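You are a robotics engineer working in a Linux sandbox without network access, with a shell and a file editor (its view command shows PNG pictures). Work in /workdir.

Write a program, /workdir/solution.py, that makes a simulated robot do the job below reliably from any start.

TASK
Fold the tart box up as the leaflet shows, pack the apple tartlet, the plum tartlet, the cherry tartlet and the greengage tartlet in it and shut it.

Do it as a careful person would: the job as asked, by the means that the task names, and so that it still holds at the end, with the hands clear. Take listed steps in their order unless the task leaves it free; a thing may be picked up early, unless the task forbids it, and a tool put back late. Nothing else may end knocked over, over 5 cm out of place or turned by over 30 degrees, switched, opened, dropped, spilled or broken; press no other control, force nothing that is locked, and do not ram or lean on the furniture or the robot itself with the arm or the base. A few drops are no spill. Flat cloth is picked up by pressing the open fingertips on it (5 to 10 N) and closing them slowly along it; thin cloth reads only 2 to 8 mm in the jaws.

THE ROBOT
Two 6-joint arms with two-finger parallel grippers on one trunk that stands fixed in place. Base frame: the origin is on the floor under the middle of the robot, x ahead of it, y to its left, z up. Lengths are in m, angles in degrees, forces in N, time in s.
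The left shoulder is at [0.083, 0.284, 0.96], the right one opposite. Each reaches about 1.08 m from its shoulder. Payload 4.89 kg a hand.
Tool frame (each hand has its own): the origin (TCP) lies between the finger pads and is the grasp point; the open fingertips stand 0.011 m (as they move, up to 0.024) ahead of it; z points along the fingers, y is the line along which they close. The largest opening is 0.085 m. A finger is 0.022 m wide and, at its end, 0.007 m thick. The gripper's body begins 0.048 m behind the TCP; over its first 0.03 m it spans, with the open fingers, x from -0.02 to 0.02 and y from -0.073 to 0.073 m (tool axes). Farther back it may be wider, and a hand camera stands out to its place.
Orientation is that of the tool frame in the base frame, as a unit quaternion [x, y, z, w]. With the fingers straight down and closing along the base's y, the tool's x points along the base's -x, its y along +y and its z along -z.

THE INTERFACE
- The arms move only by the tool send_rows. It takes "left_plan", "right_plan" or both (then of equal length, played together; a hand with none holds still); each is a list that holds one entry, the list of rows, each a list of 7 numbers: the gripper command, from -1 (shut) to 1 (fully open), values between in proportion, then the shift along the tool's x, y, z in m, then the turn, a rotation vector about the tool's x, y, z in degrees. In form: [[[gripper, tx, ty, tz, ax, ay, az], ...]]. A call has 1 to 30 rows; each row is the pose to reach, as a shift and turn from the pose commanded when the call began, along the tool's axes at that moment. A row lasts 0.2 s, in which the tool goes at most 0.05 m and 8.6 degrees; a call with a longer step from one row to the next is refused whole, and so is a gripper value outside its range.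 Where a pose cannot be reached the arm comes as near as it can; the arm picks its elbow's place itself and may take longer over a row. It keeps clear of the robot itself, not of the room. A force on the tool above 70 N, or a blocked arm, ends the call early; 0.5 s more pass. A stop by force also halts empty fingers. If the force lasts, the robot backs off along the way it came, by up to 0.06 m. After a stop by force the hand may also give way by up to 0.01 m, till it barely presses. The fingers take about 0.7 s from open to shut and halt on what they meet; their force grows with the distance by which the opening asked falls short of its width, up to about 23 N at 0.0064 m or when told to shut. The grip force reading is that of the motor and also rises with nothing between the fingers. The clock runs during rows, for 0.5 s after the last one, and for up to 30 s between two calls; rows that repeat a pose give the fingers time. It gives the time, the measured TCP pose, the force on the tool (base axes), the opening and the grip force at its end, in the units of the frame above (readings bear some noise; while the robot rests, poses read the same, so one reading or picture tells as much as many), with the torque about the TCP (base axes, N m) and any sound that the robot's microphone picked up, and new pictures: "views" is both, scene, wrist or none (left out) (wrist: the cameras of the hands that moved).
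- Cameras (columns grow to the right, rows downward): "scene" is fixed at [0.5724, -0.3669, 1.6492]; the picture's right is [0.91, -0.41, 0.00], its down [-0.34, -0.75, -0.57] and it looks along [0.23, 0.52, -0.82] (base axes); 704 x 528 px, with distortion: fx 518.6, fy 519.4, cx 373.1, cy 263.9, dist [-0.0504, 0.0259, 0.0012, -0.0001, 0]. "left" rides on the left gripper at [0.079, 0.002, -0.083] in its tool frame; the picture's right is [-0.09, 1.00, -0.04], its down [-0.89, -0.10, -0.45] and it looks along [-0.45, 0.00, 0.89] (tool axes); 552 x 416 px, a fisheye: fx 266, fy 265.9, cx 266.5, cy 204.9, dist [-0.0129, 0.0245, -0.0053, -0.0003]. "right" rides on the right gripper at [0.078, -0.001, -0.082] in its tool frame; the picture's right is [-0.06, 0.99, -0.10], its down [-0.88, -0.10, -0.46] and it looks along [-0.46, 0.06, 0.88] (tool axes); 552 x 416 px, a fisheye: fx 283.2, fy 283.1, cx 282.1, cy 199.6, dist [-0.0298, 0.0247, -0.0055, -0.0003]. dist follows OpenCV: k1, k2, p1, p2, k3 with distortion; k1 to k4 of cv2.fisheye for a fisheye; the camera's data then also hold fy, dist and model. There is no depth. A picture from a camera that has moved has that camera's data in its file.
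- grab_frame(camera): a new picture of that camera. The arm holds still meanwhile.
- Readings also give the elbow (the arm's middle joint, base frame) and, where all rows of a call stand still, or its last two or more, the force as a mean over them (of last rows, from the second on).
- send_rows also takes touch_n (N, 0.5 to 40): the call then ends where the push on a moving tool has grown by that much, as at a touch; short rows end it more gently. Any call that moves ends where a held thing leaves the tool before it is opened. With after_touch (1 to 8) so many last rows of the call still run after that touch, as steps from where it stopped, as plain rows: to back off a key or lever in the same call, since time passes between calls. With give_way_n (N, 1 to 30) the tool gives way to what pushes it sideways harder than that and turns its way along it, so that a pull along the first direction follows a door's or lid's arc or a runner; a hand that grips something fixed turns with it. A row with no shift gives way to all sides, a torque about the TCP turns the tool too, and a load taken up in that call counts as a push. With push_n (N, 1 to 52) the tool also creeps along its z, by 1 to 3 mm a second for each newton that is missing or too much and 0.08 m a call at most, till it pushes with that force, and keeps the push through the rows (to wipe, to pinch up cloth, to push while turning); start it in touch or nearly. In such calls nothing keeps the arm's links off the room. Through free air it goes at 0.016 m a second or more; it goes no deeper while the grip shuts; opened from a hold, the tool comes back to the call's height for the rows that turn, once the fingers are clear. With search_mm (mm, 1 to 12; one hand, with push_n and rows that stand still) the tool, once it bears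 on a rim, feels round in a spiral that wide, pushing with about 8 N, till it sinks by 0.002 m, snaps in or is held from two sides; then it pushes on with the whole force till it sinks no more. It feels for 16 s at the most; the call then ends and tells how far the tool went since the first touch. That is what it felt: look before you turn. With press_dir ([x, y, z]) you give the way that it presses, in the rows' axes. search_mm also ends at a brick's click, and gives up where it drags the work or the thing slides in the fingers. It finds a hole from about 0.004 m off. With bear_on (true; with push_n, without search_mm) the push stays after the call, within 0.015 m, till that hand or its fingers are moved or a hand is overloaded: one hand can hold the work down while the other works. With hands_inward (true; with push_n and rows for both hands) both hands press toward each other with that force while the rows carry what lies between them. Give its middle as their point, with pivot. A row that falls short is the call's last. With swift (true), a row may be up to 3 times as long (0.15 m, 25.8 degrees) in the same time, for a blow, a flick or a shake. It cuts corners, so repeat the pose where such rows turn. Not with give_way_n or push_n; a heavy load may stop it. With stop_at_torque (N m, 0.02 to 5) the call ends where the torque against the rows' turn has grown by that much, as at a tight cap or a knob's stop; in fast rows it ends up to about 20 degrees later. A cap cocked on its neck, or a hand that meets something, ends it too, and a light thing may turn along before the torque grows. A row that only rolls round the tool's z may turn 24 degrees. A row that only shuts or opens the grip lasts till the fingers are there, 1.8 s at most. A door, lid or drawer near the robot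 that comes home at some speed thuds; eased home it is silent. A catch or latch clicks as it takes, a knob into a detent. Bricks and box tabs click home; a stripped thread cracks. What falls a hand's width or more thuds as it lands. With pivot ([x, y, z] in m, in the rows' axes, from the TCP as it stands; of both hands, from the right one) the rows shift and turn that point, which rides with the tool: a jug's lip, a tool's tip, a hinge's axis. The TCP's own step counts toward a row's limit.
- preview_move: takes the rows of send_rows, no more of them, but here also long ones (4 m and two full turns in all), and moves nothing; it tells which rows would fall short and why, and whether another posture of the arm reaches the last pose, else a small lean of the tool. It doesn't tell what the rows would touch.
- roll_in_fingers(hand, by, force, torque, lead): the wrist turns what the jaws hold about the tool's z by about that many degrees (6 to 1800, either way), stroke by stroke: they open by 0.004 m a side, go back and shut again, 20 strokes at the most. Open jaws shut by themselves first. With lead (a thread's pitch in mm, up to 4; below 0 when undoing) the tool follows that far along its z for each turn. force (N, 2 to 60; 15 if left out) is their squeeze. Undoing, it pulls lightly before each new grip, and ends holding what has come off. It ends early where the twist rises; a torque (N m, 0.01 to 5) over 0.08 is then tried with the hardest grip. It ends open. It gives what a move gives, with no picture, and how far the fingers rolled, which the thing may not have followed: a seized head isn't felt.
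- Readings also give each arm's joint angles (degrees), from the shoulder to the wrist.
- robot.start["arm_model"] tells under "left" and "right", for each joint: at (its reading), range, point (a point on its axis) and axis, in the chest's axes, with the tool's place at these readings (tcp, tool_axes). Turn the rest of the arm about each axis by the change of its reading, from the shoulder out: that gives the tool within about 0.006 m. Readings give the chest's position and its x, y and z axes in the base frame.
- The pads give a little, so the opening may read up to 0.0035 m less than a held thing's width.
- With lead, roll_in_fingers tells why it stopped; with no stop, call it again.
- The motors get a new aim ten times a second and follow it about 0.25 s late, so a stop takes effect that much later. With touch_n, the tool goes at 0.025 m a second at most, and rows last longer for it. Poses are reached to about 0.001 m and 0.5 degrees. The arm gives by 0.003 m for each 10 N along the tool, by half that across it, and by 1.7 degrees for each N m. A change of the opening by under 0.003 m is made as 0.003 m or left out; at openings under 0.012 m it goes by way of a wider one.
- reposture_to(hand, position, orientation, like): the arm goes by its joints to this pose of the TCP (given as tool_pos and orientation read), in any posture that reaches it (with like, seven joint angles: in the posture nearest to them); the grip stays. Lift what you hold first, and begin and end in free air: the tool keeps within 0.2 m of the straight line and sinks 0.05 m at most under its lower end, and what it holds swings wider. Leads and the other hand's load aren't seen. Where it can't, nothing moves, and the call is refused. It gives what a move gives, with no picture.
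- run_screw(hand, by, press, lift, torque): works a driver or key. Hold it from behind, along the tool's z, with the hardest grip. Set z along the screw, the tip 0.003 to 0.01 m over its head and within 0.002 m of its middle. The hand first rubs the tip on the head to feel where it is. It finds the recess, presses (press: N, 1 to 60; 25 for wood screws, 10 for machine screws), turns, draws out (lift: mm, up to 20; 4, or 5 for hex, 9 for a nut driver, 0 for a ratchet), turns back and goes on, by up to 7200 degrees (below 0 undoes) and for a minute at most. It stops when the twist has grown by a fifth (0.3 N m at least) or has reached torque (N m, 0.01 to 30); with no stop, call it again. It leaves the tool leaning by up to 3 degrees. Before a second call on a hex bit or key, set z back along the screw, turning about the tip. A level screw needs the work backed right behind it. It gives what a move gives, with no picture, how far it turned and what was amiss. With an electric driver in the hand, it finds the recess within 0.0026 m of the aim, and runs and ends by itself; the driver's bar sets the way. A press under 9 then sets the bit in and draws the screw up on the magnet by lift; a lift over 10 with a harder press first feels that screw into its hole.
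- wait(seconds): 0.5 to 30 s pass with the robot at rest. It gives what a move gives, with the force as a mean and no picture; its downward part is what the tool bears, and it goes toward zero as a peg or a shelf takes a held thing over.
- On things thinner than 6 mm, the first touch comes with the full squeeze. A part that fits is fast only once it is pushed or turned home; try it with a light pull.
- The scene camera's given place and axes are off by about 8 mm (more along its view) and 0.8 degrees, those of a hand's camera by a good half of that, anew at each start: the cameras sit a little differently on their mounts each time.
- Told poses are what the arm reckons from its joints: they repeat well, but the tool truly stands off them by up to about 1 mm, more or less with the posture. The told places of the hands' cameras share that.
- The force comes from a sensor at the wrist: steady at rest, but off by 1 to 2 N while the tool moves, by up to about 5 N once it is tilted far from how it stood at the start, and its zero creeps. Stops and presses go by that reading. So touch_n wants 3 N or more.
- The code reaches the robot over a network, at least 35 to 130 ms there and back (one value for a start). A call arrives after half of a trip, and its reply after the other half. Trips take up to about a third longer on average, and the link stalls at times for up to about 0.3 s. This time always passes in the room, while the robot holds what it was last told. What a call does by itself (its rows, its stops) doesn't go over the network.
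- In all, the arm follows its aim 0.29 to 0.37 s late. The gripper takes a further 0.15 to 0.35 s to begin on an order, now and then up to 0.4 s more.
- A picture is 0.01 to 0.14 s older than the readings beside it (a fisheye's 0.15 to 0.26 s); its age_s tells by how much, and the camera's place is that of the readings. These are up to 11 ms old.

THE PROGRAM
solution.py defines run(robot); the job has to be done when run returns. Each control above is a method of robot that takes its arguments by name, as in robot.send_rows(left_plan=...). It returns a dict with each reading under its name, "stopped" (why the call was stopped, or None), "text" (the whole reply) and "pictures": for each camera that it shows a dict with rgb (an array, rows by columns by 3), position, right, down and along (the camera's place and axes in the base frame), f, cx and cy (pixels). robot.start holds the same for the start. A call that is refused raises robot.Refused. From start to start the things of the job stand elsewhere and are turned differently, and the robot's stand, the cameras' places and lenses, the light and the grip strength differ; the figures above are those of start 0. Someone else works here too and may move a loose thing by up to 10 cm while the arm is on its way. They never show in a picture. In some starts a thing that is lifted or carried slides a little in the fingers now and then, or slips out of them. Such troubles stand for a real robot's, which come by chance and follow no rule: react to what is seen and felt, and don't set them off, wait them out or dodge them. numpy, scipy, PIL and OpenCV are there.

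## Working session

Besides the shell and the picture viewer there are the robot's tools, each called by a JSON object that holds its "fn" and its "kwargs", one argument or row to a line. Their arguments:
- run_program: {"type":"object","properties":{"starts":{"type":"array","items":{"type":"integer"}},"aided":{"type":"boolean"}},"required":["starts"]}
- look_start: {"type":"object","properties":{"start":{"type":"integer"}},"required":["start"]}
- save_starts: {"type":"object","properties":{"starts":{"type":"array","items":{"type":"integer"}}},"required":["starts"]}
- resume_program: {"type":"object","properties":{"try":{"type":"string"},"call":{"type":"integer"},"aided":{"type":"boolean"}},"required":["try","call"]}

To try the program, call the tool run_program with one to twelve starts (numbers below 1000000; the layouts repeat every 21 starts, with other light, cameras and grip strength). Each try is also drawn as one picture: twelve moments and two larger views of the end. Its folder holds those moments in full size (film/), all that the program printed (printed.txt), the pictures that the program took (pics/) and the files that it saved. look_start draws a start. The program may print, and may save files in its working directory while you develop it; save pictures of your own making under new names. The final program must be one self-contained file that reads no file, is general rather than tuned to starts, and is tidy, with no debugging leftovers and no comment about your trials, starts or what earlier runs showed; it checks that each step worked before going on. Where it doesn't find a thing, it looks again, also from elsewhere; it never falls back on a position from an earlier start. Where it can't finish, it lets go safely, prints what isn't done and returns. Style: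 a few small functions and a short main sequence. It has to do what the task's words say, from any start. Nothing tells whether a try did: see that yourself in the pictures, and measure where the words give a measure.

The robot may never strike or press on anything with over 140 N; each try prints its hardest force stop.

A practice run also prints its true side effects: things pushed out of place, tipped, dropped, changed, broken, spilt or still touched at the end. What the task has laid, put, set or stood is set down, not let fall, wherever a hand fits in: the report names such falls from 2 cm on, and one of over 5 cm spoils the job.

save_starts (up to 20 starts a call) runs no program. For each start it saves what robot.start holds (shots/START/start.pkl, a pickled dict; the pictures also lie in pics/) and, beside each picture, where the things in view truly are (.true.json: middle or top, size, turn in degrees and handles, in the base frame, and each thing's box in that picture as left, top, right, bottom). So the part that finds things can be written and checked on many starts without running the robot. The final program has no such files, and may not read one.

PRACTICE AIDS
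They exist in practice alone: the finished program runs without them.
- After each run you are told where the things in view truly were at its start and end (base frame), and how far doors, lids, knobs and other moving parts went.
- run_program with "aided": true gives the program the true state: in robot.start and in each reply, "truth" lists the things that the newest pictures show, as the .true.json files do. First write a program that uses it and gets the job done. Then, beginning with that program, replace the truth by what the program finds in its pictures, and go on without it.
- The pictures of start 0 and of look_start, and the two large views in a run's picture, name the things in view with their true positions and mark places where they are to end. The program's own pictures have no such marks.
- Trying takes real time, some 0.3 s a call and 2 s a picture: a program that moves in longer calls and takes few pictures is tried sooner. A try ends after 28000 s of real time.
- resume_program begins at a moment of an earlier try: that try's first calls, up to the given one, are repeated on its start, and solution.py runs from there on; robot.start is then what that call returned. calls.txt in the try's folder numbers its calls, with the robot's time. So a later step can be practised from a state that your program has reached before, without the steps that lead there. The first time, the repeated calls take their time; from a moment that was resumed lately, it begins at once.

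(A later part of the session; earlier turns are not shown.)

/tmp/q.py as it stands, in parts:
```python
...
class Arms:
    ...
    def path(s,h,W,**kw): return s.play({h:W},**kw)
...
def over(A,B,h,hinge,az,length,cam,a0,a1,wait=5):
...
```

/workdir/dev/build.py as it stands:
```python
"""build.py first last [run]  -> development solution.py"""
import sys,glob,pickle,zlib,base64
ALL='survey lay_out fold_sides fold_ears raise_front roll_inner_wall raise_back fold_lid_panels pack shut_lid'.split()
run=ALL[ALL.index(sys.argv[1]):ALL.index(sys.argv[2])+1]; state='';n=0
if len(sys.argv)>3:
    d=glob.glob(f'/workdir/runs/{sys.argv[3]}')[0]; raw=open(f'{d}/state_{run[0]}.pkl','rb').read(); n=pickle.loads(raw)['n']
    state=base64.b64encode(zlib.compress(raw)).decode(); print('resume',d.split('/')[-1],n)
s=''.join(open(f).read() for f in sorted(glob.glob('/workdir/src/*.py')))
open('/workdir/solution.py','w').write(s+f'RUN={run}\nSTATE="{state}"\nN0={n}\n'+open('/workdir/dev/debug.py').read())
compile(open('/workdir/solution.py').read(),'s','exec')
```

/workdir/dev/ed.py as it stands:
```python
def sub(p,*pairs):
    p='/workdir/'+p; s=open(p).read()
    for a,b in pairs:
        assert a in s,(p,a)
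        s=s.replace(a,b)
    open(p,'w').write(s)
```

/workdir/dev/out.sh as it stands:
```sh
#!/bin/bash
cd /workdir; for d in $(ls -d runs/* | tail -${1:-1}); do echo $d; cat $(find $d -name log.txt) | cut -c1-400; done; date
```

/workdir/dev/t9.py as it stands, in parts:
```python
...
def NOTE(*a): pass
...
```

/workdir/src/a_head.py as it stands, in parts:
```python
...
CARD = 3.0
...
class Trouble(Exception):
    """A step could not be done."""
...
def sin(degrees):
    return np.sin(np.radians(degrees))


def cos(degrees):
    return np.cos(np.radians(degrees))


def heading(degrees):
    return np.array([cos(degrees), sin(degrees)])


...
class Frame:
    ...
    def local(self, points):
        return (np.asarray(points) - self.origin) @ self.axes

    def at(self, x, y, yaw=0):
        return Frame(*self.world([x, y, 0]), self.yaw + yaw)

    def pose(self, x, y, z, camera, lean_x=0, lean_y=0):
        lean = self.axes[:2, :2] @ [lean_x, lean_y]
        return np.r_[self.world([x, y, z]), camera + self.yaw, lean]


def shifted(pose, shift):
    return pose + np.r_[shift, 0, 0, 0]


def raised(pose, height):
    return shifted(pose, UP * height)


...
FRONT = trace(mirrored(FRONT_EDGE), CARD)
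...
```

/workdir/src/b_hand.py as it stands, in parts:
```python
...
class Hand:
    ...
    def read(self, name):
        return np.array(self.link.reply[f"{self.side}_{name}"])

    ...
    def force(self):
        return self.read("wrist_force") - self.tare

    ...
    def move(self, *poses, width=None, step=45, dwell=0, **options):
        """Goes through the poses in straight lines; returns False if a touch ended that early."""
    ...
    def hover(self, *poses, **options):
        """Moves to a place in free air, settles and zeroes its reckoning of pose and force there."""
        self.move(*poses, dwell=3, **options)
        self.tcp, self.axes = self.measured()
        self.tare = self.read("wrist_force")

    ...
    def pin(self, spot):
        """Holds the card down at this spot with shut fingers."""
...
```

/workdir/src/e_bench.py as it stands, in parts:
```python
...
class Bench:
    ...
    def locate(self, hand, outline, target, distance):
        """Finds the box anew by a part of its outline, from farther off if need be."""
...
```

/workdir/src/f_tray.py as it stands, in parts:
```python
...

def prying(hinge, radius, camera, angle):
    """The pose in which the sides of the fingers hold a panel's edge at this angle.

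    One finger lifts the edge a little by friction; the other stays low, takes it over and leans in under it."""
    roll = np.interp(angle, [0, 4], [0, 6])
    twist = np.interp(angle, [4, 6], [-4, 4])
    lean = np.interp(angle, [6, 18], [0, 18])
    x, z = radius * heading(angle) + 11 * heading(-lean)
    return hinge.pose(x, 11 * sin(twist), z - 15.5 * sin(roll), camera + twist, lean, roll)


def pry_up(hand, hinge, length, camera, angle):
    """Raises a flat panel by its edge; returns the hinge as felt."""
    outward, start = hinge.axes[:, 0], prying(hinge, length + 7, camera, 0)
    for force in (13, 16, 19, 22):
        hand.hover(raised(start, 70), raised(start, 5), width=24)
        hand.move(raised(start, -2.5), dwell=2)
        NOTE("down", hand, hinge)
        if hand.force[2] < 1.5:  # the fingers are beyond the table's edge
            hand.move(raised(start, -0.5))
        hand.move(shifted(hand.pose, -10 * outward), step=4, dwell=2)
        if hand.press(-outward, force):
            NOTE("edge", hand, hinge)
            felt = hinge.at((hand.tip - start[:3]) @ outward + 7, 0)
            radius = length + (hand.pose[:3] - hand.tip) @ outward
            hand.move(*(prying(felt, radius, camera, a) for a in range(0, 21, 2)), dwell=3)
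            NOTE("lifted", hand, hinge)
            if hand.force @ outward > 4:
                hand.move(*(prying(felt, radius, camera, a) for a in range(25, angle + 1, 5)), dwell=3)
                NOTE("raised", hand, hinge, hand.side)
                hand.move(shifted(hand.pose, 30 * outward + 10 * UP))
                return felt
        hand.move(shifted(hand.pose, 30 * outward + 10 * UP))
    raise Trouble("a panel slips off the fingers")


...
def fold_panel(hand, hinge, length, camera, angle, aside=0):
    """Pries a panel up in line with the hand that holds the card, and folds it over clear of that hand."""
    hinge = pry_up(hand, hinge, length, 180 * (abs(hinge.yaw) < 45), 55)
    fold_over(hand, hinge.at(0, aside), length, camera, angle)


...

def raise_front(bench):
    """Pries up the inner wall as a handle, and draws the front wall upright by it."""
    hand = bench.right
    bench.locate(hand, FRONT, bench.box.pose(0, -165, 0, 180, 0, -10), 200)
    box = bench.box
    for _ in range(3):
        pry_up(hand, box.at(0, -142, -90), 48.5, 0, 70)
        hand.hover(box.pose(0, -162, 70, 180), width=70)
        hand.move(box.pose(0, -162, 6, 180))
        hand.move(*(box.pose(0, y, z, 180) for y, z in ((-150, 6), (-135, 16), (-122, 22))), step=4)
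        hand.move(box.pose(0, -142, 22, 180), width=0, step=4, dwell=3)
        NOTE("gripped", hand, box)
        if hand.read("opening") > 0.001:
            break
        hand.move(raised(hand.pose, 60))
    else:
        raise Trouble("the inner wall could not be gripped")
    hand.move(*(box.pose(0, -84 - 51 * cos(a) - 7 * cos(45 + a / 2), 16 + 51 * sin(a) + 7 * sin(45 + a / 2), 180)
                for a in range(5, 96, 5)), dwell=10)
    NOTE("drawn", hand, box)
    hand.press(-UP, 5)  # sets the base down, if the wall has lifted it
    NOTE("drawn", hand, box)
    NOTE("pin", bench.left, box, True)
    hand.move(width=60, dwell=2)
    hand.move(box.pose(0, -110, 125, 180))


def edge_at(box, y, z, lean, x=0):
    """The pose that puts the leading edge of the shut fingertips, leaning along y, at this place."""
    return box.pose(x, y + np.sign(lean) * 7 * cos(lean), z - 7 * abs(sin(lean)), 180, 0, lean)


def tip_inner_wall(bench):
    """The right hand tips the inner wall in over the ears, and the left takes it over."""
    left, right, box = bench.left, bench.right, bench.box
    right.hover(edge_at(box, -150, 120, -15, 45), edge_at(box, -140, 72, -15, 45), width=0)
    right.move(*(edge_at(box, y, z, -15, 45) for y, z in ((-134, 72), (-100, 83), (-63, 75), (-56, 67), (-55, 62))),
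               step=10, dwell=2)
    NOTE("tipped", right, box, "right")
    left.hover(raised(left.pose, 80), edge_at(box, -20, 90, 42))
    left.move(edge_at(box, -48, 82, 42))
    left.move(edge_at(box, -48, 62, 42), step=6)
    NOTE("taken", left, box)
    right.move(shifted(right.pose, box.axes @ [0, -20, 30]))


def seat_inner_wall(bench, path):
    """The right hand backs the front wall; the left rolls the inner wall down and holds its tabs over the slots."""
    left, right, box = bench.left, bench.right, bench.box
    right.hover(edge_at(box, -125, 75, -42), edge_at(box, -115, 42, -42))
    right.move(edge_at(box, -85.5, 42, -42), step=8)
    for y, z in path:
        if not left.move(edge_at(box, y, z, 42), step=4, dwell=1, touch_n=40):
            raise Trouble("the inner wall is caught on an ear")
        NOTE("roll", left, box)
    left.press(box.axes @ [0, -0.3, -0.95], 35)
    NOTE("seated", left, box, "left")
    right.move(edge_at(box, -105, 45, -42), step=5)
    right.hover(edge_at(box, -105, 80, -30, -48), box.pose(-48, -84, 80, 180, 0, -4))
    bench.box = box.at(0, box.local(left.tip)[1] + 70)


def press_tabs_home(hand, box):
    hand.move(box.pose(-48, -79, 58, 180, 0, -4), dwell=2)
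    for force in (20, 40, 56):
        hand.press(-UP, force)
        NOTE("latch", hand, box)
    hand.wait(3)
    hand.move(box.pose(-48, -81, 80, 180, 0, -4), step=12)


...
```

```bash
cd /workdir && cp -r src /tmp/src_075 && python - <<'E'
import sys; sys.path.insert(0,'dev')
from ed import sub
s=open('src/f_tray.py').read()
a=s.index('def raise_front'); b=s.index('def edge_at')
s=s[:a]+'''def raise_front(bench):
    """Pries the front wall up by the inner wall's edge, on a tighter arc since the two bend."""
    bench.locate(bench.right, FRONT, bench.box.pose(0, -165, 0, 180, 0, -10), 200)
    pry_up(bench.right, bench.box.at(0, -94, -90), 96.5, 0, 80)


'''+s[b:]
a=s.index('def tip_inner_wall'); b=s.index('def seat_inner_wall')
s=s[:a]+'''def tip_inner_wall(bench):
    """The right hand stands the front wall up and tips the inner wall in over the ears; the left takes it over."""
    left, right, box = bench.left, bench.right, bench.box
    arc = [edge_at(box, -84 - 86 * cos(a), 86 * sin(a), np.interp(a, [20, 60], [-42, -15]), 45) for a in range(9, 80, 7)]
    for _ in range(3):
        right.hover(edge_at(box, -205, 100, -30, 45), edge_at(box, -205, 14, -42, 45), width=0)
        right.move(*arc, step=10)
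        NOTE("stood", right, box, "right")
        right.move(*(edge_at(box, y, z, -15, 45) for y, z in ((-80, 83), (-63, 75), (-56, 67), (-55, 58))),
                   step=10, dwell=2)
        NOTE("tipped", right, box, "right")
        left.hover(raised(left.pose, 80), edge_at(box, -20, 95, 42))
        left.move(edge_at(box, -48, 90, 42))
        left.move(edge_at(box, -48, 57, 42), step=6)
        NOTE("taken", left, box)
        right.move(shifted(right.pose, box.axes @ [0, -20, 30]), edge_at(box, -125, 85, -42))
        NOTE("kept", left, box, "right")
        if left.force[2] > 1.5:
            return
        left.hover(edge_at(box, -20, 60, 42), box.pose(0, 42, 60, 90, 0, 22))
        left.pin(box.pose(0, 42, CARD, 90, 0, 22))
    raise Trouble("the inner wall springs back")


'''+s[b:]
open('src/f_tray.py','w').write(s)
sub('src/f_tray.py',
('''    roll = np.interp(angle, [0, 4], [0, 6])
    twist = np.interp(angle, [4, 6], [-4, 4])
    lean = np.interp(angle, [6, 18], [0, 18])
''','''    height = radius * sin(angle)
    roll = np.interp(height, [0, 3.2], [0, 6])
    twist = np.interp(height, [3.2, 4.8], [-4, 4])
    lean = np.interp(height, [4.8, 14.4], [0, 18])
'''),
('for a in range(0, 21, 2)), dwell=3)','for a in np.linspace(0, np.degrees(16 / radius), 11)),\n                      dwell=3)'))
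E
python dev/build.py raise_front roll_inner_wall 075_start24
```

```text
resume 075_start24 97
```

{"fn": "resume_program", "kwargs": {
  "try": "075_start24",
  "call": 97,
  "aided": true
}}

```text
start 24: the program ran to its end; ended at 443 s after 91 calls; force stops 0; side effects: none; picture: runs/076_start24/film.png
truly, at the start (base frame, m): tart box middle [0.806, -0.045, 0.743], turned 47.0 degrees; apple tartlet middle [0.753, -0.342, 0.765], turned -92.0 degrees; tart box inside top [0.805, -0.044, 0.745], turned 47.0 degrees; plum tartlet middle [0.718, -0.234, 0.765], turned 122.0 degrees; cherry tartlet middle [0.643, -0.266, 0.765], turned -14.0 degrees; greengage tartlet middle [0.664, -0.351, 0.765], turned 101.0 degrees; tart box left back ear middle [0.655, -0.046, 0.743], turned to 0.0 degrees (shut 90.0, open 0.0); tart box left lid wing middle [0.583, 0.036, 0.743], turned to 0.0 degrees (shut 90.0, open 0.0); tart box back wall middle [0.726, 0.03, 0.743], turned to -0.0 degrees (shut 90.0, open 0.0); tart box lid middle [0.65, 0.102, 0.743], turned to -0.0 degrees (shut 90.0, open 0.0); tart box left side middle [0.734, -0.121, 0.743], turned to -0.0 degrees (shut 90.0, open 0.0); tart box lid flap middle [0.578, 0.171, 0.743], turned to -0.0 degrees (shut 90.0, open 0.0); tart box right lid wing middle [0.713, 0.173, 0.743], turned to 0.0 degrees (shut 90.0, open 0.0); tart box right back ear middle [0.798, 0.106, 0.743], turned to 0.0 degrees (shut 90.0, open 0.0); pastry board middle [0.705, -0.287, 0.748], turned -166.0 degrees; tart box right side middle [0.878, 0.031, 0.743], turned to -0.0 degrees (shut 90.0, open 0.0)
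truly, at the end (base frame, m): tart box middle [0.7, 0.048, 0.743], turned 0.0 degrees; apple tartlet middle [0.753, -0.342, 0.765], turned -92.0 degrees; tart box inside top [0.7, 0.049, 0.745], turned 0.0 degrees; plum tartlet middle [0.717, -0.197, 0.765], turned 122.0 degrees; cherry tartlet middle [0.643, -0.266, 0.765], turned -14.0 degrees; greengage tartlet middle [0.664, -0.351, 0.765], turned 101.0 degrees; tart box wall top middle [0.699, -0.033, 0.794], turned to 87.8 degrees (shut 90.0, open 0.0); tart box left front ear middle [0.649, -0.033, 0.769], turned to 89.6 degrees (shut 90.0, open 0.0); tart box front wall middle [0.699, -0.037, 0.769], turned to 89.4 degrees (shut 90.0, open 0.0); tart box inner wall middle [0.699, -0.029, 0.769], turned to 91.4 degrees (shut 90.0, open 0.0); tart box left side middle [0.62, 0.048, 0.769], turned to 89.2 degrees (shut 90.0, open 0.0); tart box right front ear middle [0.749, -0.033, 0.769], turned to 89.6 degrees (shut 90.0, open 0.0); tart box right side middle [0.779, 0.047, 0.769], turned to 89.2 degrees (shut 90.0, open 0.0); tart box left back ear middle [0.649, 0.131, 0.769], turned to 85.4 degrees (shut 90.0, open 0.0); tart box right back ear middle [0.751, 0.13, 0.769], turned to 86.4 degrees (shut 90.0, open 0.0); tart box back wall middle [0.7, 0.158, 0.743], turned to 0.0 degrees (shut 90.0, open 0.0)
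truly, parts that move: tart box left back ear turns from 90 (shut) to 0 (open) degrees: 0 at the start, -40.5 to 146.4 on the way, 85.4 at the end; tart box left lid wing turns from 90 (shut) to 0 (open) degrees: 0 at the start, -0.1 to 0 on the way, -0.1 at the end; tart box back wall turns from 90 (shut) to 0 (open) degrees: -0 at the start, -0 to 0.3 on the way, 0 at the end; tart box lid turns from 90 (shut) to 0 (open) degrees: -0 at the start, -0.3 to -0 on the way, -0.3 at the end; tart box left side turns from 90 (shut) to 0 (open) degrees: -0 at the start, -0.3 to 149.8 on the way, 89.2 at the end; tart box lid flap turns from 90 (shut) to 0 (open) degrees: -0 at the start, -0 to -0 on the way, 0 at the end; tart box right lid wing turns from 90 (shut) to 0 (open) degrees: 0 at the start, 0 to 0 on the way, 0 at the end; tart box right back ear turns from 90 (shut) to 0 (open) degrees: 0 at the start, -27.4 to 148.1 on the way, 86.4 at the end
```

```bash
cd /workdir && dev/out.sh | cut -c1-200 | head -50
```

```text
runs/076_start24
#98 293s locate [695.2  75.2 741.4] -0.1 moved [0.7 0.4] 0.2 share 1.0 true [-0.   0.5  0.1] -0.3 tilt 0 LBE=86 LFE=84 LS=88 RBE=87 RFE=85 RS=86
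#100 299s down r cmd [114.5  -0.8  -2.5] meas [114.7  -0.6   1.1] F [ 1.2 -2.2  8.8] w 24.1 
#102 302s edge r cmd [102.5  -0.8  -2.5] meas [107.8   0.3   1.2] F [14.8 -1.1  7.7] w 24.1 
#103 306s lifted r cmd [100.6   0.8  10.9] meas [104.7   1.2  10.8] F [12.7  0.1  1.4] w 24.1 
#105 310s raised r cmd [26.6  0.8 84.8] meas [27.1  1.1 84.5] F [ 2.  -0.8 -0.2] w 24.1 true [0.  0.8 0.1] -0.1 tilt 0 FW=68 IW=6 LBE=86 LFE=87 LS=86 RBE=87 RFE=86 RS=85 WT=7
#107 311s == done raise_front true [0.  0.8 0.1] -0.1 tilt 0 FW=32 LBE=86 LFE=84 LS=86 RBE=87 RFE=85 RS=85
#110 321s stood r cmd [  45.  -107.2   82.6] meas [  44.4 -107.    81.4] F [ 1.4  0.  -5.9] w 0.0 true [0.  0.8 0.1] -0.1 tilt 0 FW=78 IW=4 LBE=86 LFE=88 LS=85 RBE=87 RFE=88 RS=84 WT=5
#112 324s tipped r cmd [ 45.  -61.8  56.2] meas [ 44.7 -60.6  59.6] F [1.  0.9 3.5] w 0.0 true [0.  0.8 0.1] -0.1 tilt 0 FW=91 IW=12 LBE=86 LFE=98 LS=86 RBE=87 RFE=98 RS=86 WT=69
#115 332s taken l cmd [ -0.  -42.8  52.3] meas [  0.3 -42.5  53.2] F [-0.1 -0.7  2.9] w 0.0 
#117 334s kept l cmd [ -0.  -42.8  52.3] meas [  0.1 -42.4  52.9] F [-0.1 -0.8  3. ] w 0.0 true [0.  0.8 0.1] -0.1 tilt 0 FW=90 IW=10 LBE=86 LFE=92 LS=89 RBE=87 RFE=96 RS=89 WT=87
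#120 340s roll l cmd [ -0.  -47.8  35.3] meas [  0.2 -47.3  37.1] F [0.7 1.  4. ] w 0.0 
#121 341s roll l cmd [ -0.  -53.8  23.3] meas [  0.5 -52.7  25.1] F [-0.   2.2  3.2] w 0.0 
#122 343s roll l cmd [  0.  -62.8  14.3] meas [  0.4 -61.7  15.1] F [0.1 2.6 2.3] w 0.0 
#123 345s roll l cmd [ -0.  -70.8   9.3] meas [  1.3 -65.   13.6] F [-1.8 13.1  9.9] w 0.0 
#124 346s roll l cmd [ -0.  -78.8   5.3] meas [  2.3 -69.6  12.8] F [-3.  23.6 17.3] w 0.0 
#128 350s seated l cmd [ -0.  -82.8  -7.3] meas [  1.8 -75.    5.8] F [-4.7 20.5 29.3] w 0.0 true [ 0.8 -8.6  0.1] -0.4 tilt 0 FW=91 IW=101 LBE=86 LFE=92 LS=90 RBE=86 RFE=91 RS=89 WT=70
#131 356s pinned l cmd [ -0.  -73.3  -7.3] meas [  2.3 -70.    5.9] F [-0.1  9.1 28.5] w 0.0 true [ 1.8 -3.8  0.1] -0.6 tilt 0 FW=89 IW=100 LBE=86 LFE=90 LS=89 RBE=86 RFE=90 RS=88 WT=72
#135 361s latch r cmd [-48.  -79.   47.8] meas [-47.7 -80.1  56.3] F [-3.7 -2.  19.9] w 0.0 
#138 365s latch r cmd [-48.  -79.   37.6] meas [-47.6 -80.1  56. ] F [-9.  -4.6 40.8] w 0.0 
#140 368s latch r cmd [-48.  -79.   30.7] meas [-47.5 -80.1  55.9] F [-12.8  -6.6  55.6] w 0.0 
#145 380s roll l cmd [ -0.  -70.8   9.3] meas [ -0.3 -69.6   8.5] F [ 0.9  3.3 -1. ] w 0.0 
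#146 381s roll l cmd [ -0.  -78.8   5.3] meas [  0.4 -73.9   7.6] F [-1.  12.3  6.1] w 0.0 
#150 385s seated l cmd [ -0.  -82.9  -7.6] meas [  1.2 -76.2   5.7] F [-8.  17.  29.5] w 0.0 true [ 2.6 -5.6  0.1] -0.2 tilt 0 FW=90 IW=110 LBE=86 LFE=90 LS=89 RBE=86 RFE=91 RS=88 WT=69
#153 390s pinned l cmd [ -0.  -73.2  -7.6] meas [  2.5 -70.    5.8] F [-1.1  7.7 28.3] w 0.0 true [3.9 0.9 0.1] 0.1 tilt 0 FW=90 IW=108 LBE=86 LFE=90 LS=89 RBE=86 RFE=90 RS=88 WT=70
#156 394s latch r cmd [-48. -79.  48.] meas [-47.5 -79.3  56.3] F [-3.1 -2.2 18.1] w 0.0 
#159 398s latch r cmd [-48.  -79.   37.1] meas [-47.4 -79.3  56. ] F [-8.9 -5.2 39.2] w 0.0 
#161 401s latch r cmd [-48.  -79.   29.7] meas [-47.5 -79.   56.1] F [-12.7  -7.3  55.9] w 0.0 
#166 412s roll l cmd [ -0.  -70.8   9.3] meas [ -0.2 -71.    9.1] F [0.3 0.2 0.1] w 0.0 
#167 414s roll l cmd [ -0.  -78.8   5.3] meas [  1.4 -75.2   8.2] F [0.3 9.4 5.4] w 0.0 
#171 418s seated l cmd [ -0.  -83.1  -8.2] meas [  1.7 -76.9   5.6] F [-5.5 17.8 31. ] w 0.0 true [ 3.9 -5.1  0.1] 0.1 tilt 0 FW=90 IW=109 LBE=85 LFE=90 LS=88 RBE=86 RFE=90 RS=88 WT=71
#174 422s pinned l cmd [ -0.  -73.1  -8.2] meas [  2.5 -70.    5.7] F [-1.6  8.4 30. ] w 0.0 true [4.7 1.9 0.1] -0.1 tilt 0 FW=90 IW=105 LBE=85 LFE=90 LS=89 RBE=86 RFE=90 RS=89 WT=75
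#176 425s    > ['heard: click, click']
#178 428s latch r cmd [-48.  -79.   46.2] meas [-47.8 -79.   55.2] F [-4.1 -2.8 20. ] w 0.0 
#181 432s latch r cmd [-48.  -79.   36.1] meas [-47.7 -78.7  54.6] F [-9.  -3.2 39.4] w 0.0 
#183 434s latch r cmd [-48.  -79.   28.6] meas [-47.7 -78.5  54.4] F [-13.7  -4.9  56.4] w 0.0 
#188 443s == done roll_inner_wall true [4.7 1.7 0.1] -0.2 tilt 0 FW=89 IW=91 LBE=85 LFE=90 LS=89 RBE=86 RFE=90 RS=89 WT=88
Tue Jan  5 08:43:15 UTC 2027
```

```bash
cd /workdir && python - <<'E'
import sys; sys.path.insert(0,'dev')
from ed import sub
sub('src/f_tray.py',
('''    height = radius * sin(angle)
    roll = np.interp(height, [0, 3.2], [0, 6])
    twist = np.interp(height, [3.2, 4.8], [-4, 4])
    lean = np.interp(height, [4.8, 14.4], [0, 18])
''','''    roll = np.interp(angle, [0, 4], [0, 6])
    twist = np.interp(angle, [4, 6], [-4, 4])
    lean = np.interp(angle, [6, 18], [0, lean])
'''),
('def prying(hinge, radius, camera, angle)','def prying(hinge, radius, camera, lean, angle)'),
('def pry_up(hand, hinge, length, camera, angle)','def pry_up(hand, hinge, length, lean, angle)'),
('''    outward, start = hinge.axes[:, 0], prying(hinge, length + 7, camera, 0)
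''','''    outward, camera = hinge.axes[:, 0], 180 if abs(hinge.yaw) < 45 else 0
    start = prying(hinge, length + 7, camera, lean, 0)
'''),
('prying(felt, radius, camera, a) for a in np.linspace(0, np.degrees(16 / radius), 11)),\n                      dwell=3)','prying(felt, radius, camera, lean, a) for a in range(0, 21, 2)), dwell=3)'),
('prying(felt, radius, camera, a) for a in range(25','prying(felt, radius, camera, lean, a) for a in range(25'),
('pry_up(hand, hinge, length, 180 * (abs(hinge.yaw) < 45), 55)','pry_up(hand, hinge, length, 18, 55)'),
('''    """Pries the front wall up by the inner wall's edge, on a tighter arc since the two bend."""
''','''    """Starts the inner wall's crease, so that it folds before the wall's top does, and stands the front wall up."""
'''),
('''    pry_up(bench.right, bench.box.at(0, -94, -90), 96.5, 0, 80)
''','''    pry_up(bench.right, bench.box.at(0, -142, -90), 48.5, 0, 75)
'''),
('''    arc = [edge_at(box, -84 - 86 * cos(a), 86 * sin(a), np.interp(a, [20, 60], [-42, -15]), 45) for a in range(9, 80, 7)]
''','''    arc = [edge_at(box, *([-84, 0] + max(94 - a / 4, 84) * heading(180 - a)), min(a / 4 - 32, -15), 45)
           for a in range(10, 81, 7)]
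'''),
('edge_at(box, -205, 100, -30, 45), edge_at(box, -205, 14, -42, 45)','edge_at(box, -198, 90, -20, 45), edge_at(box, -198, 16, -28, 45)'),
)
E
python dev/build.py raise_front roll_inner_wall 075_start24
```

```text
resume 075_start24 97
```

{"fn": "resume_program", "kwargs": {
  "try": "075_start24",
  "call": 97,
  "aided": true
}}

```text
start 24: the program ran to its end; ended at 375 s after 47 calls; force stops 0; side effects: none; picture: runs/077_start24/film.png
truly, at the start (base frame, m): tart box middle [0.806, -0.045, 0.743], turned 47.0 degrees; apple tartlet middle [0.753, -0.342, 0.765], turned -92.0 degrees; tart box inside top [0.805, -0.044, 0.745], turned 47.0 degrees; plum tartlet middle [0.718, -0.234, 0.765], turned 122.0 degrees; cherry tartlet middle [0.643, -0.266, 0.765], turned -14.0 degrees; greengage tartlet middle [0.664, -0.351, 0.765], turned 101.0 degrees; tart box left back ear middle [0.655, -0.046, 0.743], turned to 0.0 degrees (shut 90.0, open 0.0); tart box left lid wing middle [0.583, 0.036, 0.743], turned to 0.0 degrees (shut 90.0, open 0.0); tart box back wall middle [0.726, 0.03, 0.743], turned to -0.0 degrees (shut 90.0, open 0.0); tart box lid middle [0.65, 0.102, 0.743], turned to -0.0 degrees (shut 90.0, open 0.0); tart box left side middle [0.734, -0.121, 0.743], turned to -0.0 degrees (shut 90.0, open 0.0); tart box lid flap middle [0.578, 0.171, 0.743], turned to -0.0 degrees (shut 90.0, open 0.0); tart box right lid wing middle [0.713, 0.173, 0.743], turned to 0.0 degrees (shut 90.0, open 0.0); tart box right back ear middle [0.798, 0.106, 0.743], turned to 0.0 degrees (shut 90.0, open 0.0); pastry board middle [0.705, -0.287, 0.748], turned -166.0 degrees; tart box right side middle [0.878, 0.031,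 0.743], turned to -0.0 degrees (shut 90.0, open 0.0)
truly, at the end (base frame, m): tart box middle [0.697, 0.067, 0.743], turned 0.0 degrees; apple tartlet middle [0.753, -0.342, 0.765], turned -92.0 degrees; tart box inside top [0.697, 0.069, 0.745], turned 0.0 degrees; plum tartlet middle [0.718, -0.234, 0.765], turned 122.0 degrees; cherry tartlet middle [0.643, -0.266, 0.765], turned -14.0 degrees; greengage tartlet middle [0.664, -0.351, 0.765], turned 101.0 degrees; tart box wall top middle [0.696, -0.014, 0.795], turned to 84.0 degrees (shut 90.0, open 0.0); tart box left front ear middle [0.646, -0.014, 0.769], turned to 89.6 degrees (shut 90.0, open 0.0); tart box inner wall middle [0.696, -0.01, 0.77], turned to 95.2 degrees (shut 90.0, open 0.0); tart box front wall middle [0.696, -0.017, 0.769], turned to 89.5 degrees (shut 90.0, open 0.0); tart box left side middle [0.618, 0.067, 0.769], turned to 89.1 degrees (shut 90.0, open 0.0); tart box right front ear middle [0.747, -0.014, 0.769], turned to 89.6 degrees (shut 90.0, open 0.0); tart box right side middle [0.776, 0.066, 0.769], turned to 89.1 degrees (shut 90.0, open 0.0); tart box left back ear middle [0.647, 0.15, 0.769], turned to 85.6 degrees (shut 90.0, open 0.0); tart box right back ear middle [0.749, 0.149, 0.769], turned to 86.5 degrees (shut 90.0, open 0.0); tart box back wall middle [0.698, 0.177, 0.743], turned to 0.0 degrees (shut 90.0, open 0.0)
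truly, parts that move: tart box left back ear turns from 90 (shut) to 0 (open) degrees: 0 at the start, 0 to 85.6 on the way, 85.6 at the end; tart box left lid wing turns from 90 (shut) to 0 (open) degrees: 0 at the start, 0 to 0 on the way, 0 at the end; tart box back wall turns from 90 (shut) to 0 (open) degrees: -0 at the start, -0 to 0.3 on the way, 0 at the end; tart box lid turns from 90 (shut) to 0 (open) degrees: -0 at the start, -0.4 to -0 on the way, -0 at the end; tart box left side turns from 90 (shut) to 0 (open) degrees: -0 at the start, -0 to 89.1 on the way, 89.1 at the end; tart box lid flap turns from 90 (shut) to 0 (open) degrees: -0 at the start, -0 to -0 on the way, -0 at the end; tart box right lid wing turns from 90 (shut) to 0 (open) degrees: 0 at the start, 0 to 0 on the way, 0 at the end; tart box right back ear turns from 90 (shut) to 0 (open) degrees: 0 at the start, 0 to 86.6 on the way, 86.5 at the end
```

```bash
cd /workdir && dev/out.sh | cut -c1-200 | head -50
```

```text
runs/077_start24
#98 293s locate [695.4  75.2 741.4] -0.2 moved [0.9 0.4] 0.1 share 1.0 true [-0.3  0.5  0.1] -0.2 tilt 0 LBE=86 LFE=84 LS=88 RBE=87 RFE=85 RS=86
#100 299s down r cmd [66.5 -0.8 -2.5] meas [66.6 -0.6  1.2] F [ 0.9 -1.4  8.5] w 24.1 
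#102 302s edge r cmd [54.4 -0.8 -2.5] meas [59.9  0.5  1.2] F [12.9 -1.6  7.3] w 24.1 
#103 306s lifted r cmd [51.8  0.8 13.1] meas [57.7  2.  13. ] F [14.8  1.7  1.9] w 24.1 
#105 310s raised r cmd [22.5  0.8 39.9] meas [23.5  1.6 40.4] F [3.6 2.1 1.1] w 24.1 true [-0.2  0.9  0.1] -0.1 tilt 0 FW=6 IW=56 LBE=86 LFE=84 LS=88 RBE=87 RFE=85 RS=86 WT=14
#107 311s == done raise_front true [-0.2  0.9  0.1] -0.1 tilt 0 IW=26 LBE=86 LFE=84 LS=88 RBE=87 RFE=85 RS=86 WT=2
#110 321s stood r cmd [  45.  -105.3   80.9] meas [  45.1 -105.6   81.2] F [ 0.9 -0.5  0.6] w 0.0 true [-0.3  1.   0.1] -0.2 tilt 0 IW=46 LBE=86 LFE=86 LS=86 RBE=87 RFE=85 RS=85 WT=10
#112 323s tipped r cmd [ 45.  -61.8  56.2] meas [ 45.5 -60.8  60.3] F [-0.1  0.2  8.9] w 0.0 true [-0.2  1.   0.1] -0.1 tilt 0 FW=90 IW=65 LBE=86 LFE=91 LS=86 RBE=87 RFE=92 RS=85 WT=28
#115 331s taken l cmd [  0.  -42.8  52.3] meas [  0.  -42.7  52.9] F [ 0.3 -0.2  0.6] w 0.0 
#117 334s kept l cmd [  0.  -42.8  52.3] meas [  0.1 -42.6  52.7] F [0.6 0.1 1.7] w 0.0 true [-0.2  1.   0.1] -0.1 tilt 0 FW=89 IW=73 LBE=86 LFE=90 LS=86 RBE=87 RFE=90 RS=85 WT=32
#120 339s roll l cmd [  0.  -47.8  35.3] meas [  0.  -47.4  35.2] F [0.5 1.  1.6] w 0.0 
#121 341s roll l cmd [ -0.  -53.8  23.3] meas [  0.2 -52.9  24.3] F [0.2 2.2 2.1] w 0.0 
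#122 343s roll l cmd [ -0.  -62.8  14.3] meas [  0.7 -60.9  15.8] F [1.3 4.7 3.9] w 0.0 
#123 344s roll l cmd [ -0.  -70.8   9.3] meas [  0.8 -68.4  10.2] F [1.1 5.3 2. ] w 0.0 
#124 346s roll l cmd [  0.  -78.8   5.3] meas [  0.7 -75.9   7.2] F [1.5 7.5 4.5] w 0.0 
#128 350s seated l cmd [  0.  -82.9  -7.6] meas [  1.2 -77.1   5.8] F [-7.  16.8 29.7] w 0.0 true [ 0.6 -5.2  0.1] 0.2 tilt 0 FW=90 IW=120 LBE=86 LFE=90 LS=88 RBE=86 RFE=90 RS=88 WT=60
#131 355s pinned l cmd [  0.  -72.7  -7.6] meas [  2.4 -70.    5.7] F [-3.2  8.3 30. ] w 0.0 true [1.8 2.  0.1] 0.0 tilt 0 FW=90 IW=120 LBE=86 LFE=90 LS=88 RBE=86 RFE=90 RS=88 WT=60
#135 360s latch r cmd [-48.  -79.   47.2] meas [-47.3 -78.7  55.5] F [-2.6 -3.  19.1] w 0.0 
#136 362s    > ['heard: click, click']
#137 363s latch r cmd [-48.  -79.   37.2] meas [-47.6 -78.3  55. ] F [-7.6 -6.  38.5] w 0.0 
#139 366s latch r cmd [-48.  -79.   29.2] meas [-47.4 -78.1  54.7] F [-11.5  -8.3  55. ] w 0.0 
#144 374s == done roll_inner_wall true [1.6 1.8 0.1] -0.3 tilt 0 FW=90 IW=95 LBE=86 LFE=90 LS=89 RBE=86 RFE=90 RS=89 WT=84
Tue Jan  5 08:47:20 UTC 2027
```

```bash
cd /workdir && python - <<'E'
import sys; sys.path.insert(0,'dev')
from ed import sub
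s=open('src/f_tray.py').read()
a=s.index('def raise_front'); b=s.index('def edge_at')
s=s[:a]+s[b:]
a=s.index('def tip_inner_wall'); b=s.index('def seat_inner_wall')
s=s[:a]+'''def tip_inner_wall(hand, box):
    """Gets under the inner wall, stands the front wall up by it and tips it in over the ears."""
    hand.hover(edge_at(box, -198, 90, -20, 45), edge_at(box, -198, 13, -28, 45), width=0)
    hand.move(*(edge_at(box, *([-84, 0] + max(94 - a / 4, 84) * heading(180 - a)), min(a / 4 - 32, -15), 45)
                for a in range(8, 81, 6)), step=10)
    hand.move(*(edge_at(box, y, z, -15, 45) for y, z in ((-80, 83), (-63, 75), (-56, 67), (-55, 61))), step=10, dwell=2)
    NOTE("tipped", hand, box, "right")


def raise_front(bench):
    """The right hand starts the inner wall's crease and raises the front; the left takes the inner wall over."""
    left, right = bench.left, bench.right
    bench.locate(right, FRONT, bench.box.pose(0, -165, 0, 180, 0, -10), 200)
    box = bench.box
    pry_up(right, box.at(0, -142, -90), 48.5, 0, 85)
    for _ in range(3):
        tip_inner_wall(right, box)
        left.hover(raised(left.pose, 80), edge_at(box, -20, 95, 42))
        left.move(edge_at(box, -48, 90, 42))
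        left.move(edge_at(box, -48, 56, 42), step=6)
        right.move(shifted(right.pose, box.axes @ [0, -20, 30]), edge_at(box, -125, 85, -42))
        NOTE("kept", left, box)
        if left.force[2] > 0.8:
            return
        left.hover(edge_at(box, -20, 60, 42), box.pose(0, 42, 60, 90, 0, 22))
        left.pin(box.pose(0, 42, CARD, 90, 0, 22))
    raise Trouble("the inner wall springs back")


'''+s[b:]
open('src/f_tray.py','w').write(s)
sub('src/f_tray.py',('''    tip_inner_wall(bench)
''',''),
('''        NOTE("latch", hand, box)
''','''        NOTE("latch", hand, box)
        if box.local(hand.tip)[2] < 45:
            raise Trouble("the front wall has given way")
'''))
E
python dev/build.py survey shut_lid
```

```text
(no output)
```

{"fn": "run_program", "kwargs": {
  "starts": [26,22,25,27,28,30,31,32,33,35,38,40],
  "aided": true
}}

```text
start 26: the program ran to its end; ended at 345 s after 133 calls; force stops 1, the hardest at 71 N; side effects: tart box inner is still touched; picture: runs/078_start26/film.png
truly, at the start (base frame, m): tart box middle [0.812, 0.378, 0.737], turned 23.0 degrees; apple tartlet middle [0.953, 0.02, 0.757], turned 134.0 degrees; tart box inside top [0.812, 0.38, 0.738], turned 23.0 degrees; plum tartlet middle [1.022, 0.0, 0.757], turned -158.0 degrees; cherry tartlet middle [0.903, -0.041, 0.757], turned -2.0 degrees; greengage tartlet middle [0.955, -0.125, 0.757], turned 21.0 degrees; tart box left side middle [0.716, 0.338, 0.737], turned to -0.0 degrees (shut 90.0, open 0.0); tart box left back ear middle [0.674, 0.439, 0.737], turned to 0.0 degrees (shut 90.0, open 0.0); tart box left front ear middle [0.759, 0.237, 0.737], turned to -0.0 degrees (shut 90.0, open 0.0); tart box left lid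 wing middle [0.641, 0.542, 0.737], turned to 0.0 degrees (shut 90.0, open 0.0); tart box back wall middle [0.77, 0.48, 0.737], turned to -0.0 degrees (shut 90.0, open 0.0); tart box front wall middle [0.855, 0.277, 0.737], turned to -0.0 degrees (shut 90.0, open 0.0); tart box lid middle [0.729, 0.576, 0.737], turned to -0.0 degrees (shut 90.0, open 0.0); tart box wall top middle [0.866, 0.251, 0.737], turned to -0.0 degrees (shut 90.0, open 0.0); tart box inner wall middle [0.877, 0.224, 0.737], turned to -0.0 degrees (shut 90.0, open 0.0); tart box right side middle [0.909, 0.419, 0.737], turned to -0.0 degrees (shut 90.0, open 0.0)
truly, at the end (base frame, m): tart box middle [0.775, 0.239, 0.737], turned -3.0 degrees; apple tartlet middle [0.953, 0.02, 0.757], turned 134.0 degrees; tart box inside top [0.775, 0.241, 0.738], turned -3.0 degrees; plum tartlet middle [1.022, 0.0, 0.757], turned -158.0 degrees; cherry tartlet middle [0.903, -0.041, 0.757], turned -2.0 degrees; greengage tartlet middle [0.955, -0.125, 0.757], turned 21.0 degrees; tart box wall top middle [0.769, 0.12, 0.778], turned to 12.4 degrees (shut 90.0, open 0.0); tart box inner wall middle [0.77, 0.143, 0.785], turned to 109.8 degrees (shut 90.0, open 0.0); tart box front wall middle [0.77, 0.138, 0.756], turned to 48.9 degrees (shut 90.0, open 0.0); tart box right front ear middle [0.82, 0.155, 0.762], turned to 87.9 degrees (shut 90.0, open 0.0); tart box left front ear middle [0.722, 0.159, 0.762], turned to 87.8 degrees (shut 90.0, open 0.0); tart box right side middle [0.853, 0.235, 0.762], turned to 90.6 degrees (shut 90.0, open 0.0); tart box left side middle [0.696, 0.242, 0.762], turned to 90.7 degrees (shut 90.0, open 0.0); tart box right back ear middle [0.828, 0.319, 0.762], turned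 to 85.9 degrees (shut 90.0, open 0.0); tart box left back ear middle [0.728, 0.324, 0.762], turned to 84.6 degrees (shut 90.0, open 0.0); tart box back wall middle [0.779, 0.349, 0.737], turned to 0.0 degrees (shut 90.0, open 0.0)
truly, parts that move: tart box left side turns from 90 (shut) to 0 (open) degrees: -0 at the start, -1.9 to 149 on the way, 90.7 at the end; tart box left back ear turns from 90 (shut) to 0 (open) degrees: 0 at the start, -37.2 to 145.2 on the way, 84.6 at the end; tart box left front ear turns from 90 (shut) to 0 (open) degrees: -0 at the start, -37.2 to 142 on the way, 87.8 at the end; tart box left lid wing turns from 90 (shut) to 0 (open) degrees: 0 at the start, -0.1 to 0 on the way, -0.1 at the end; tart box back wall turns from 90 (shut) to 0 (open) degrees: -0 at the start, -0 to 0.3 on the way, 0 at the end; tart box front wall turns from 90 (shut) to 0 (open) degrees: -0 at the start, -0 to 79.5 on the way, 48.9 at the end; tart box lid turns from 90 (shut) to 0 (open) degrees: -0 at the start, -0.4 to -0 on the way, -0.2 at the end; tart box wall top turns from 90 (shut) to 0 (open) degrees: -0 at the start, -0 to 17.6 on the way, 12.4 at the end

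start 22: the program ran to its end; ended at 356 s after 138 calls; force stops 0; side effects: tart box is still touched; picture: runs/078_start22/film.png
truly, at the start (base frame, m): tart box middle [0.801, 0.138, 0.748], turned -11.0 degrees; apple tartlet middle [0.872, -0.252, 0.768], turned -177.0 degrees; tart box inside top [0.801, 0.139, 0.75], turned -11.0 degrees; plum tartlet middle [0.765, -0.242, 0.768], turned 140.0 degrees; cherry tartlet middle [0.813, -0.329, 0.768], turned 28.0 degrees; greengage tartlet middle [0.815, -0.16, 0.768], turned -129.0 degrees; tart box left side middle [0.698, 0.157, 0.748], turned to -0.0 degrees (shut 90.0, open 0.0); tart box left front ear middle [0.677, 0.049, 0.748], turned to -0.0 degrees (shut 90.0, open 0.0); tart box left back ear middle [0.719, 0.265, 0.748], turned to 0.0 degrees (shut 90.0, open 0.0); tart box front wall middle [0.78, 0.03, 0.748], turned to -0.0 degrees (shut 90.0, open 0.0); tart box wall top middle [0.775, 0.001, 0.748], turned to -0.0 degrees (shut 90.0, open 0.0); pastry board middle [0.817, -0.24, 0.753], turned -43.0 degrees; tart box back wall middle [0.821, 0.245, 0.748], turned to -0.0 degrees (shut 90.0, open 0.0); tart box inner wall middle [0.769, -0.027, 0.748], turned to -0.0 degrees (shut 90.0, open 0.0); tart box left lid wing middle [0.749, 0.369, 0.748], turned to 0.0 degrees (shut 90.0, open 0.0); tart box lid middle [0.841, 0.348, 0.748], turned to 0.0 degrees (shut 90.0, open 0.0)
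truly, at the end (base frame, m): tart box middle [0.706, 0.242, 0.748], turned 4.0 degrees; apple tartlet middle [0.872, -0.252, 0.768], turned -177.0 degrees; tart box inside top [0.706, 0.244, 0.75], turned 4.0 degrees; plum tartlet middle [0.765, -0.242, 0.768], turned 140.0 degrees; cherry tartlet middle [0.813, -0.329, 0.768], turned 28.0 degrees; greengage tartlet middle [0.815, -0.16, 0.768], turned -129.0 degrees; tart box right front ear middle [0.764, 0.163, 0.777], turned to 84.3 degrees (shut 90.0, open 0.0); tart box right side middle [0.787, 0.248, 0.774], turned to 84.4 degrees (shut 90.0, open 0.0); tart box front wall middle [0.713, 0.136, 0.761], turned to 30.1 degrees (shut 90.0, open 0.0); tart box left front ear middle [0.66, 0.155, 0.776], turned to 83.4 degrees (shut 90.0, open 0.0); tart box left side middle [0.625, 0.237, 0.774], turned to 84.9 degrees (shut 90.0, open 0.0); tart box inner wall middle [0.715, 0.11, 0.803], turned to 59.9 degrees (shut 90.0, open 0.0); tart box wall top middle [0.715, 0.112, 0.776], turned to 2.5 degrees (shut 90.0, open 0.0); tart box right back ear middle [0.753, 0.329, 0.776], turned to 86.0 degrees (shut 90.0, open 0.0); tart box left back ear middle [0.647, 0.322, 0.776], turned to 84.8 degrees (shut 90.0, open 0.0); tart box back wall middle [0.698, 0.352, 0.748], turned to 0.0 degrees (shut 90.0, open 0.0)
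truly, parts that move: tart box left side turns from 90 (shut) to 0 (open) degrees: -0 at the start, -0 to 149 on the way, 84.9 at the end; tart box left front ear turns from 90 (shut) to 0 (open) degrees: -0 at the start, -37.5 to 143.3 on the way, 83.4 at the end; tart box left back ear turns from 90 (shut) to 0 (open) degrees: 0 at the start, -37.5 to 145.5 on the way, 84.8 at the end; tart box front wall turns from 90 (shut) to 0 (open) degrees: -0 at the start, -0 to 70.1 on the way, 30.1 at the end; tart box wall top turns from 90 (shut) to 0 (open) degrees: -0 at the start, -0 to 12.9 on the way, 2.5 at the end; tart box back wall turns from 90 (shut) to 0 (open) degrees: -0 at the start, -0 to 0.4 on the way, 0 at the end; tart box inner wall turns from 90 (shut) to 0 (open) degrees: -0 at the start, -0 to 104.3 on the way, 59.9 at the end; tart box left lid wing turns from 90 (shut) to 0 (open) degrees: 0 at the start, 0 to 0 on the way, 0 at the end

start 25: the program ran to its end; ended at 353 s after 132 calls; force stops 0; side effects: tart box is still touched; picture: runs/078_start25/film.png
truly, at the start (base frame, m): tart box middle [0.811, 0.059, 0.734], turned -12.0 degrees; apple tartlet middle [0.901, -0.302, 0.754], turned -109.0 degrees; tart box inside top [0.812, 0.061, 0.736], turned -12.0 degrees; plum tartlet middle [0.857, -0.192, 0.754], turned -71.0 degrees; cherry tartlet middle [0.774, -0.299, 0.754], turned 151.0 degrees; greengage tartlet middle [0.766, -0.233, 0.754], turned -67.0 degrees; tart box left back ear middle [0.732, 0.188, 0.734], turned to 0.0 degrees (shut 90.0, open 0.0); tart box left side middle [0.709, 0.081, 0.734], turned to -0.0 degrees (shut 90.0, open 0.0); tart box left lid wing middle [0.766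, 0.292, 0.734], turned to 0.0 degrees (shut 90.0, open 0.0); tart box left front ear middle [0.686, -0.026, 0.734], turned to -0.0 degrees (shut 90.0, open 0.0); tart box back wall middle [0.835, 0.166, 0.734], turned to -0.0 degrees (shut 90.0, open 0.0); tart box lid middle [0.857, 0.268, 0.734], turned to 0.0 degrees (shut 90.0, open 0.0)
truly, at the end (base frame, m): tart box middle [0.672, 0.14, 0.734], turned -2.0 degrees; apple tartlet middle [0.901, -0.302, 0.754], turned -109.0 degrees; tart box inside top [0.672, 0.141, 0.736], turned -2.0 degrees; plum tartlet middle [0.857, -0.192, 0.754], turned -71.0 degrees; cherry tartlet middle [0.774, -0.299, 0.754], turned 151.0 degrees; greengage tartlet middle [0.766, -0.233, 0.754], turned -67.0 degrees; tart box right side middle [0.753, 0.137, 0.76], turned to 85.1 degrees (shut 90.0, open 0.0); tart box inner wall middle [0.668, -0.002, 0.78], turned to 60.1 degrees (shut 90.0, open 0.0); tart box left side middle [0.591, 0.142, 0.76], turned to 85.1 degrees (shut 90.0, open 0.0); tart box right front ear middle [0.722, 0.055, 0.762], turned to 84.8 degrees (shut 90.0, open 0.0); tart box left front ear middle [0.617, 0.057, 0.762], turned to 83.4 degrees (shut 90.0, open 0.0); tart box right back ear middle [0.727, 0.221, 0.762], turned to 86.5 degrees (shut 90.0, open 0.0); tart box front wall middle [0.669, 0.031, 0.743], turned to 20.5 degrees (shut 90.0, open 0.0); tart box left back ear middle [0.621, 0.224, 0.762], turned to 86.2 degrees (shut 90.0, open 0.0); tart box back wall middle [0.675, 0.249, 0.734], turned to 0.0 degrees (shut 90.0, open 0.0); tart box lid middle [0.678, 0.354, 0.734], turned to -0.0 degrees (shut 90.0, open 0.0)
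truly, parts that move: tart box left back ear turns from 90 (shut) to 0 (open) degrees: 0 at the start, -34.4 to 147.4 on the way, 86.2 at the end; tart box left side turns from 90 (shut) to 0 (open) degrees: -0 at the start, -1.6 to 148.3 on the way, 85.1 at the end; tart box left lid wing turns from 90 (shut) to 0 (open) degrees: 0 at the start, 0 to 0 on the way, 0 at the end; tart box left front ear turns from 90 (shut) to 0 (open) degrees: -0 at the start, -34.5 to 143.2 on the way, 83.4 at the end; tart box back wall turns from 90 (shut) to 0 (open) degrees: -0 at the start, -0.2 to 0.2 on the way, 0 at the end; tart box lid turns from 90 (shut) to 0 (open) degrees: 0 at the start, -0.1 to 0 on the way, -0 at the end; tart box lid flap turns from 90 (shut) to 0 (open) degrees: 0 at the start, 0 to 0 on the way, 0 at the end; tart box right lid wing turns from 90 (shut) to 0 (open) degrees: 0 at the start, 0 to 0 on the way, 0 at the end

start 27: the program ran to its end; ended at 358 s after 133 calls; force stops 0; side effects: tart box is still touched; picture: runs/078_start27/film.png
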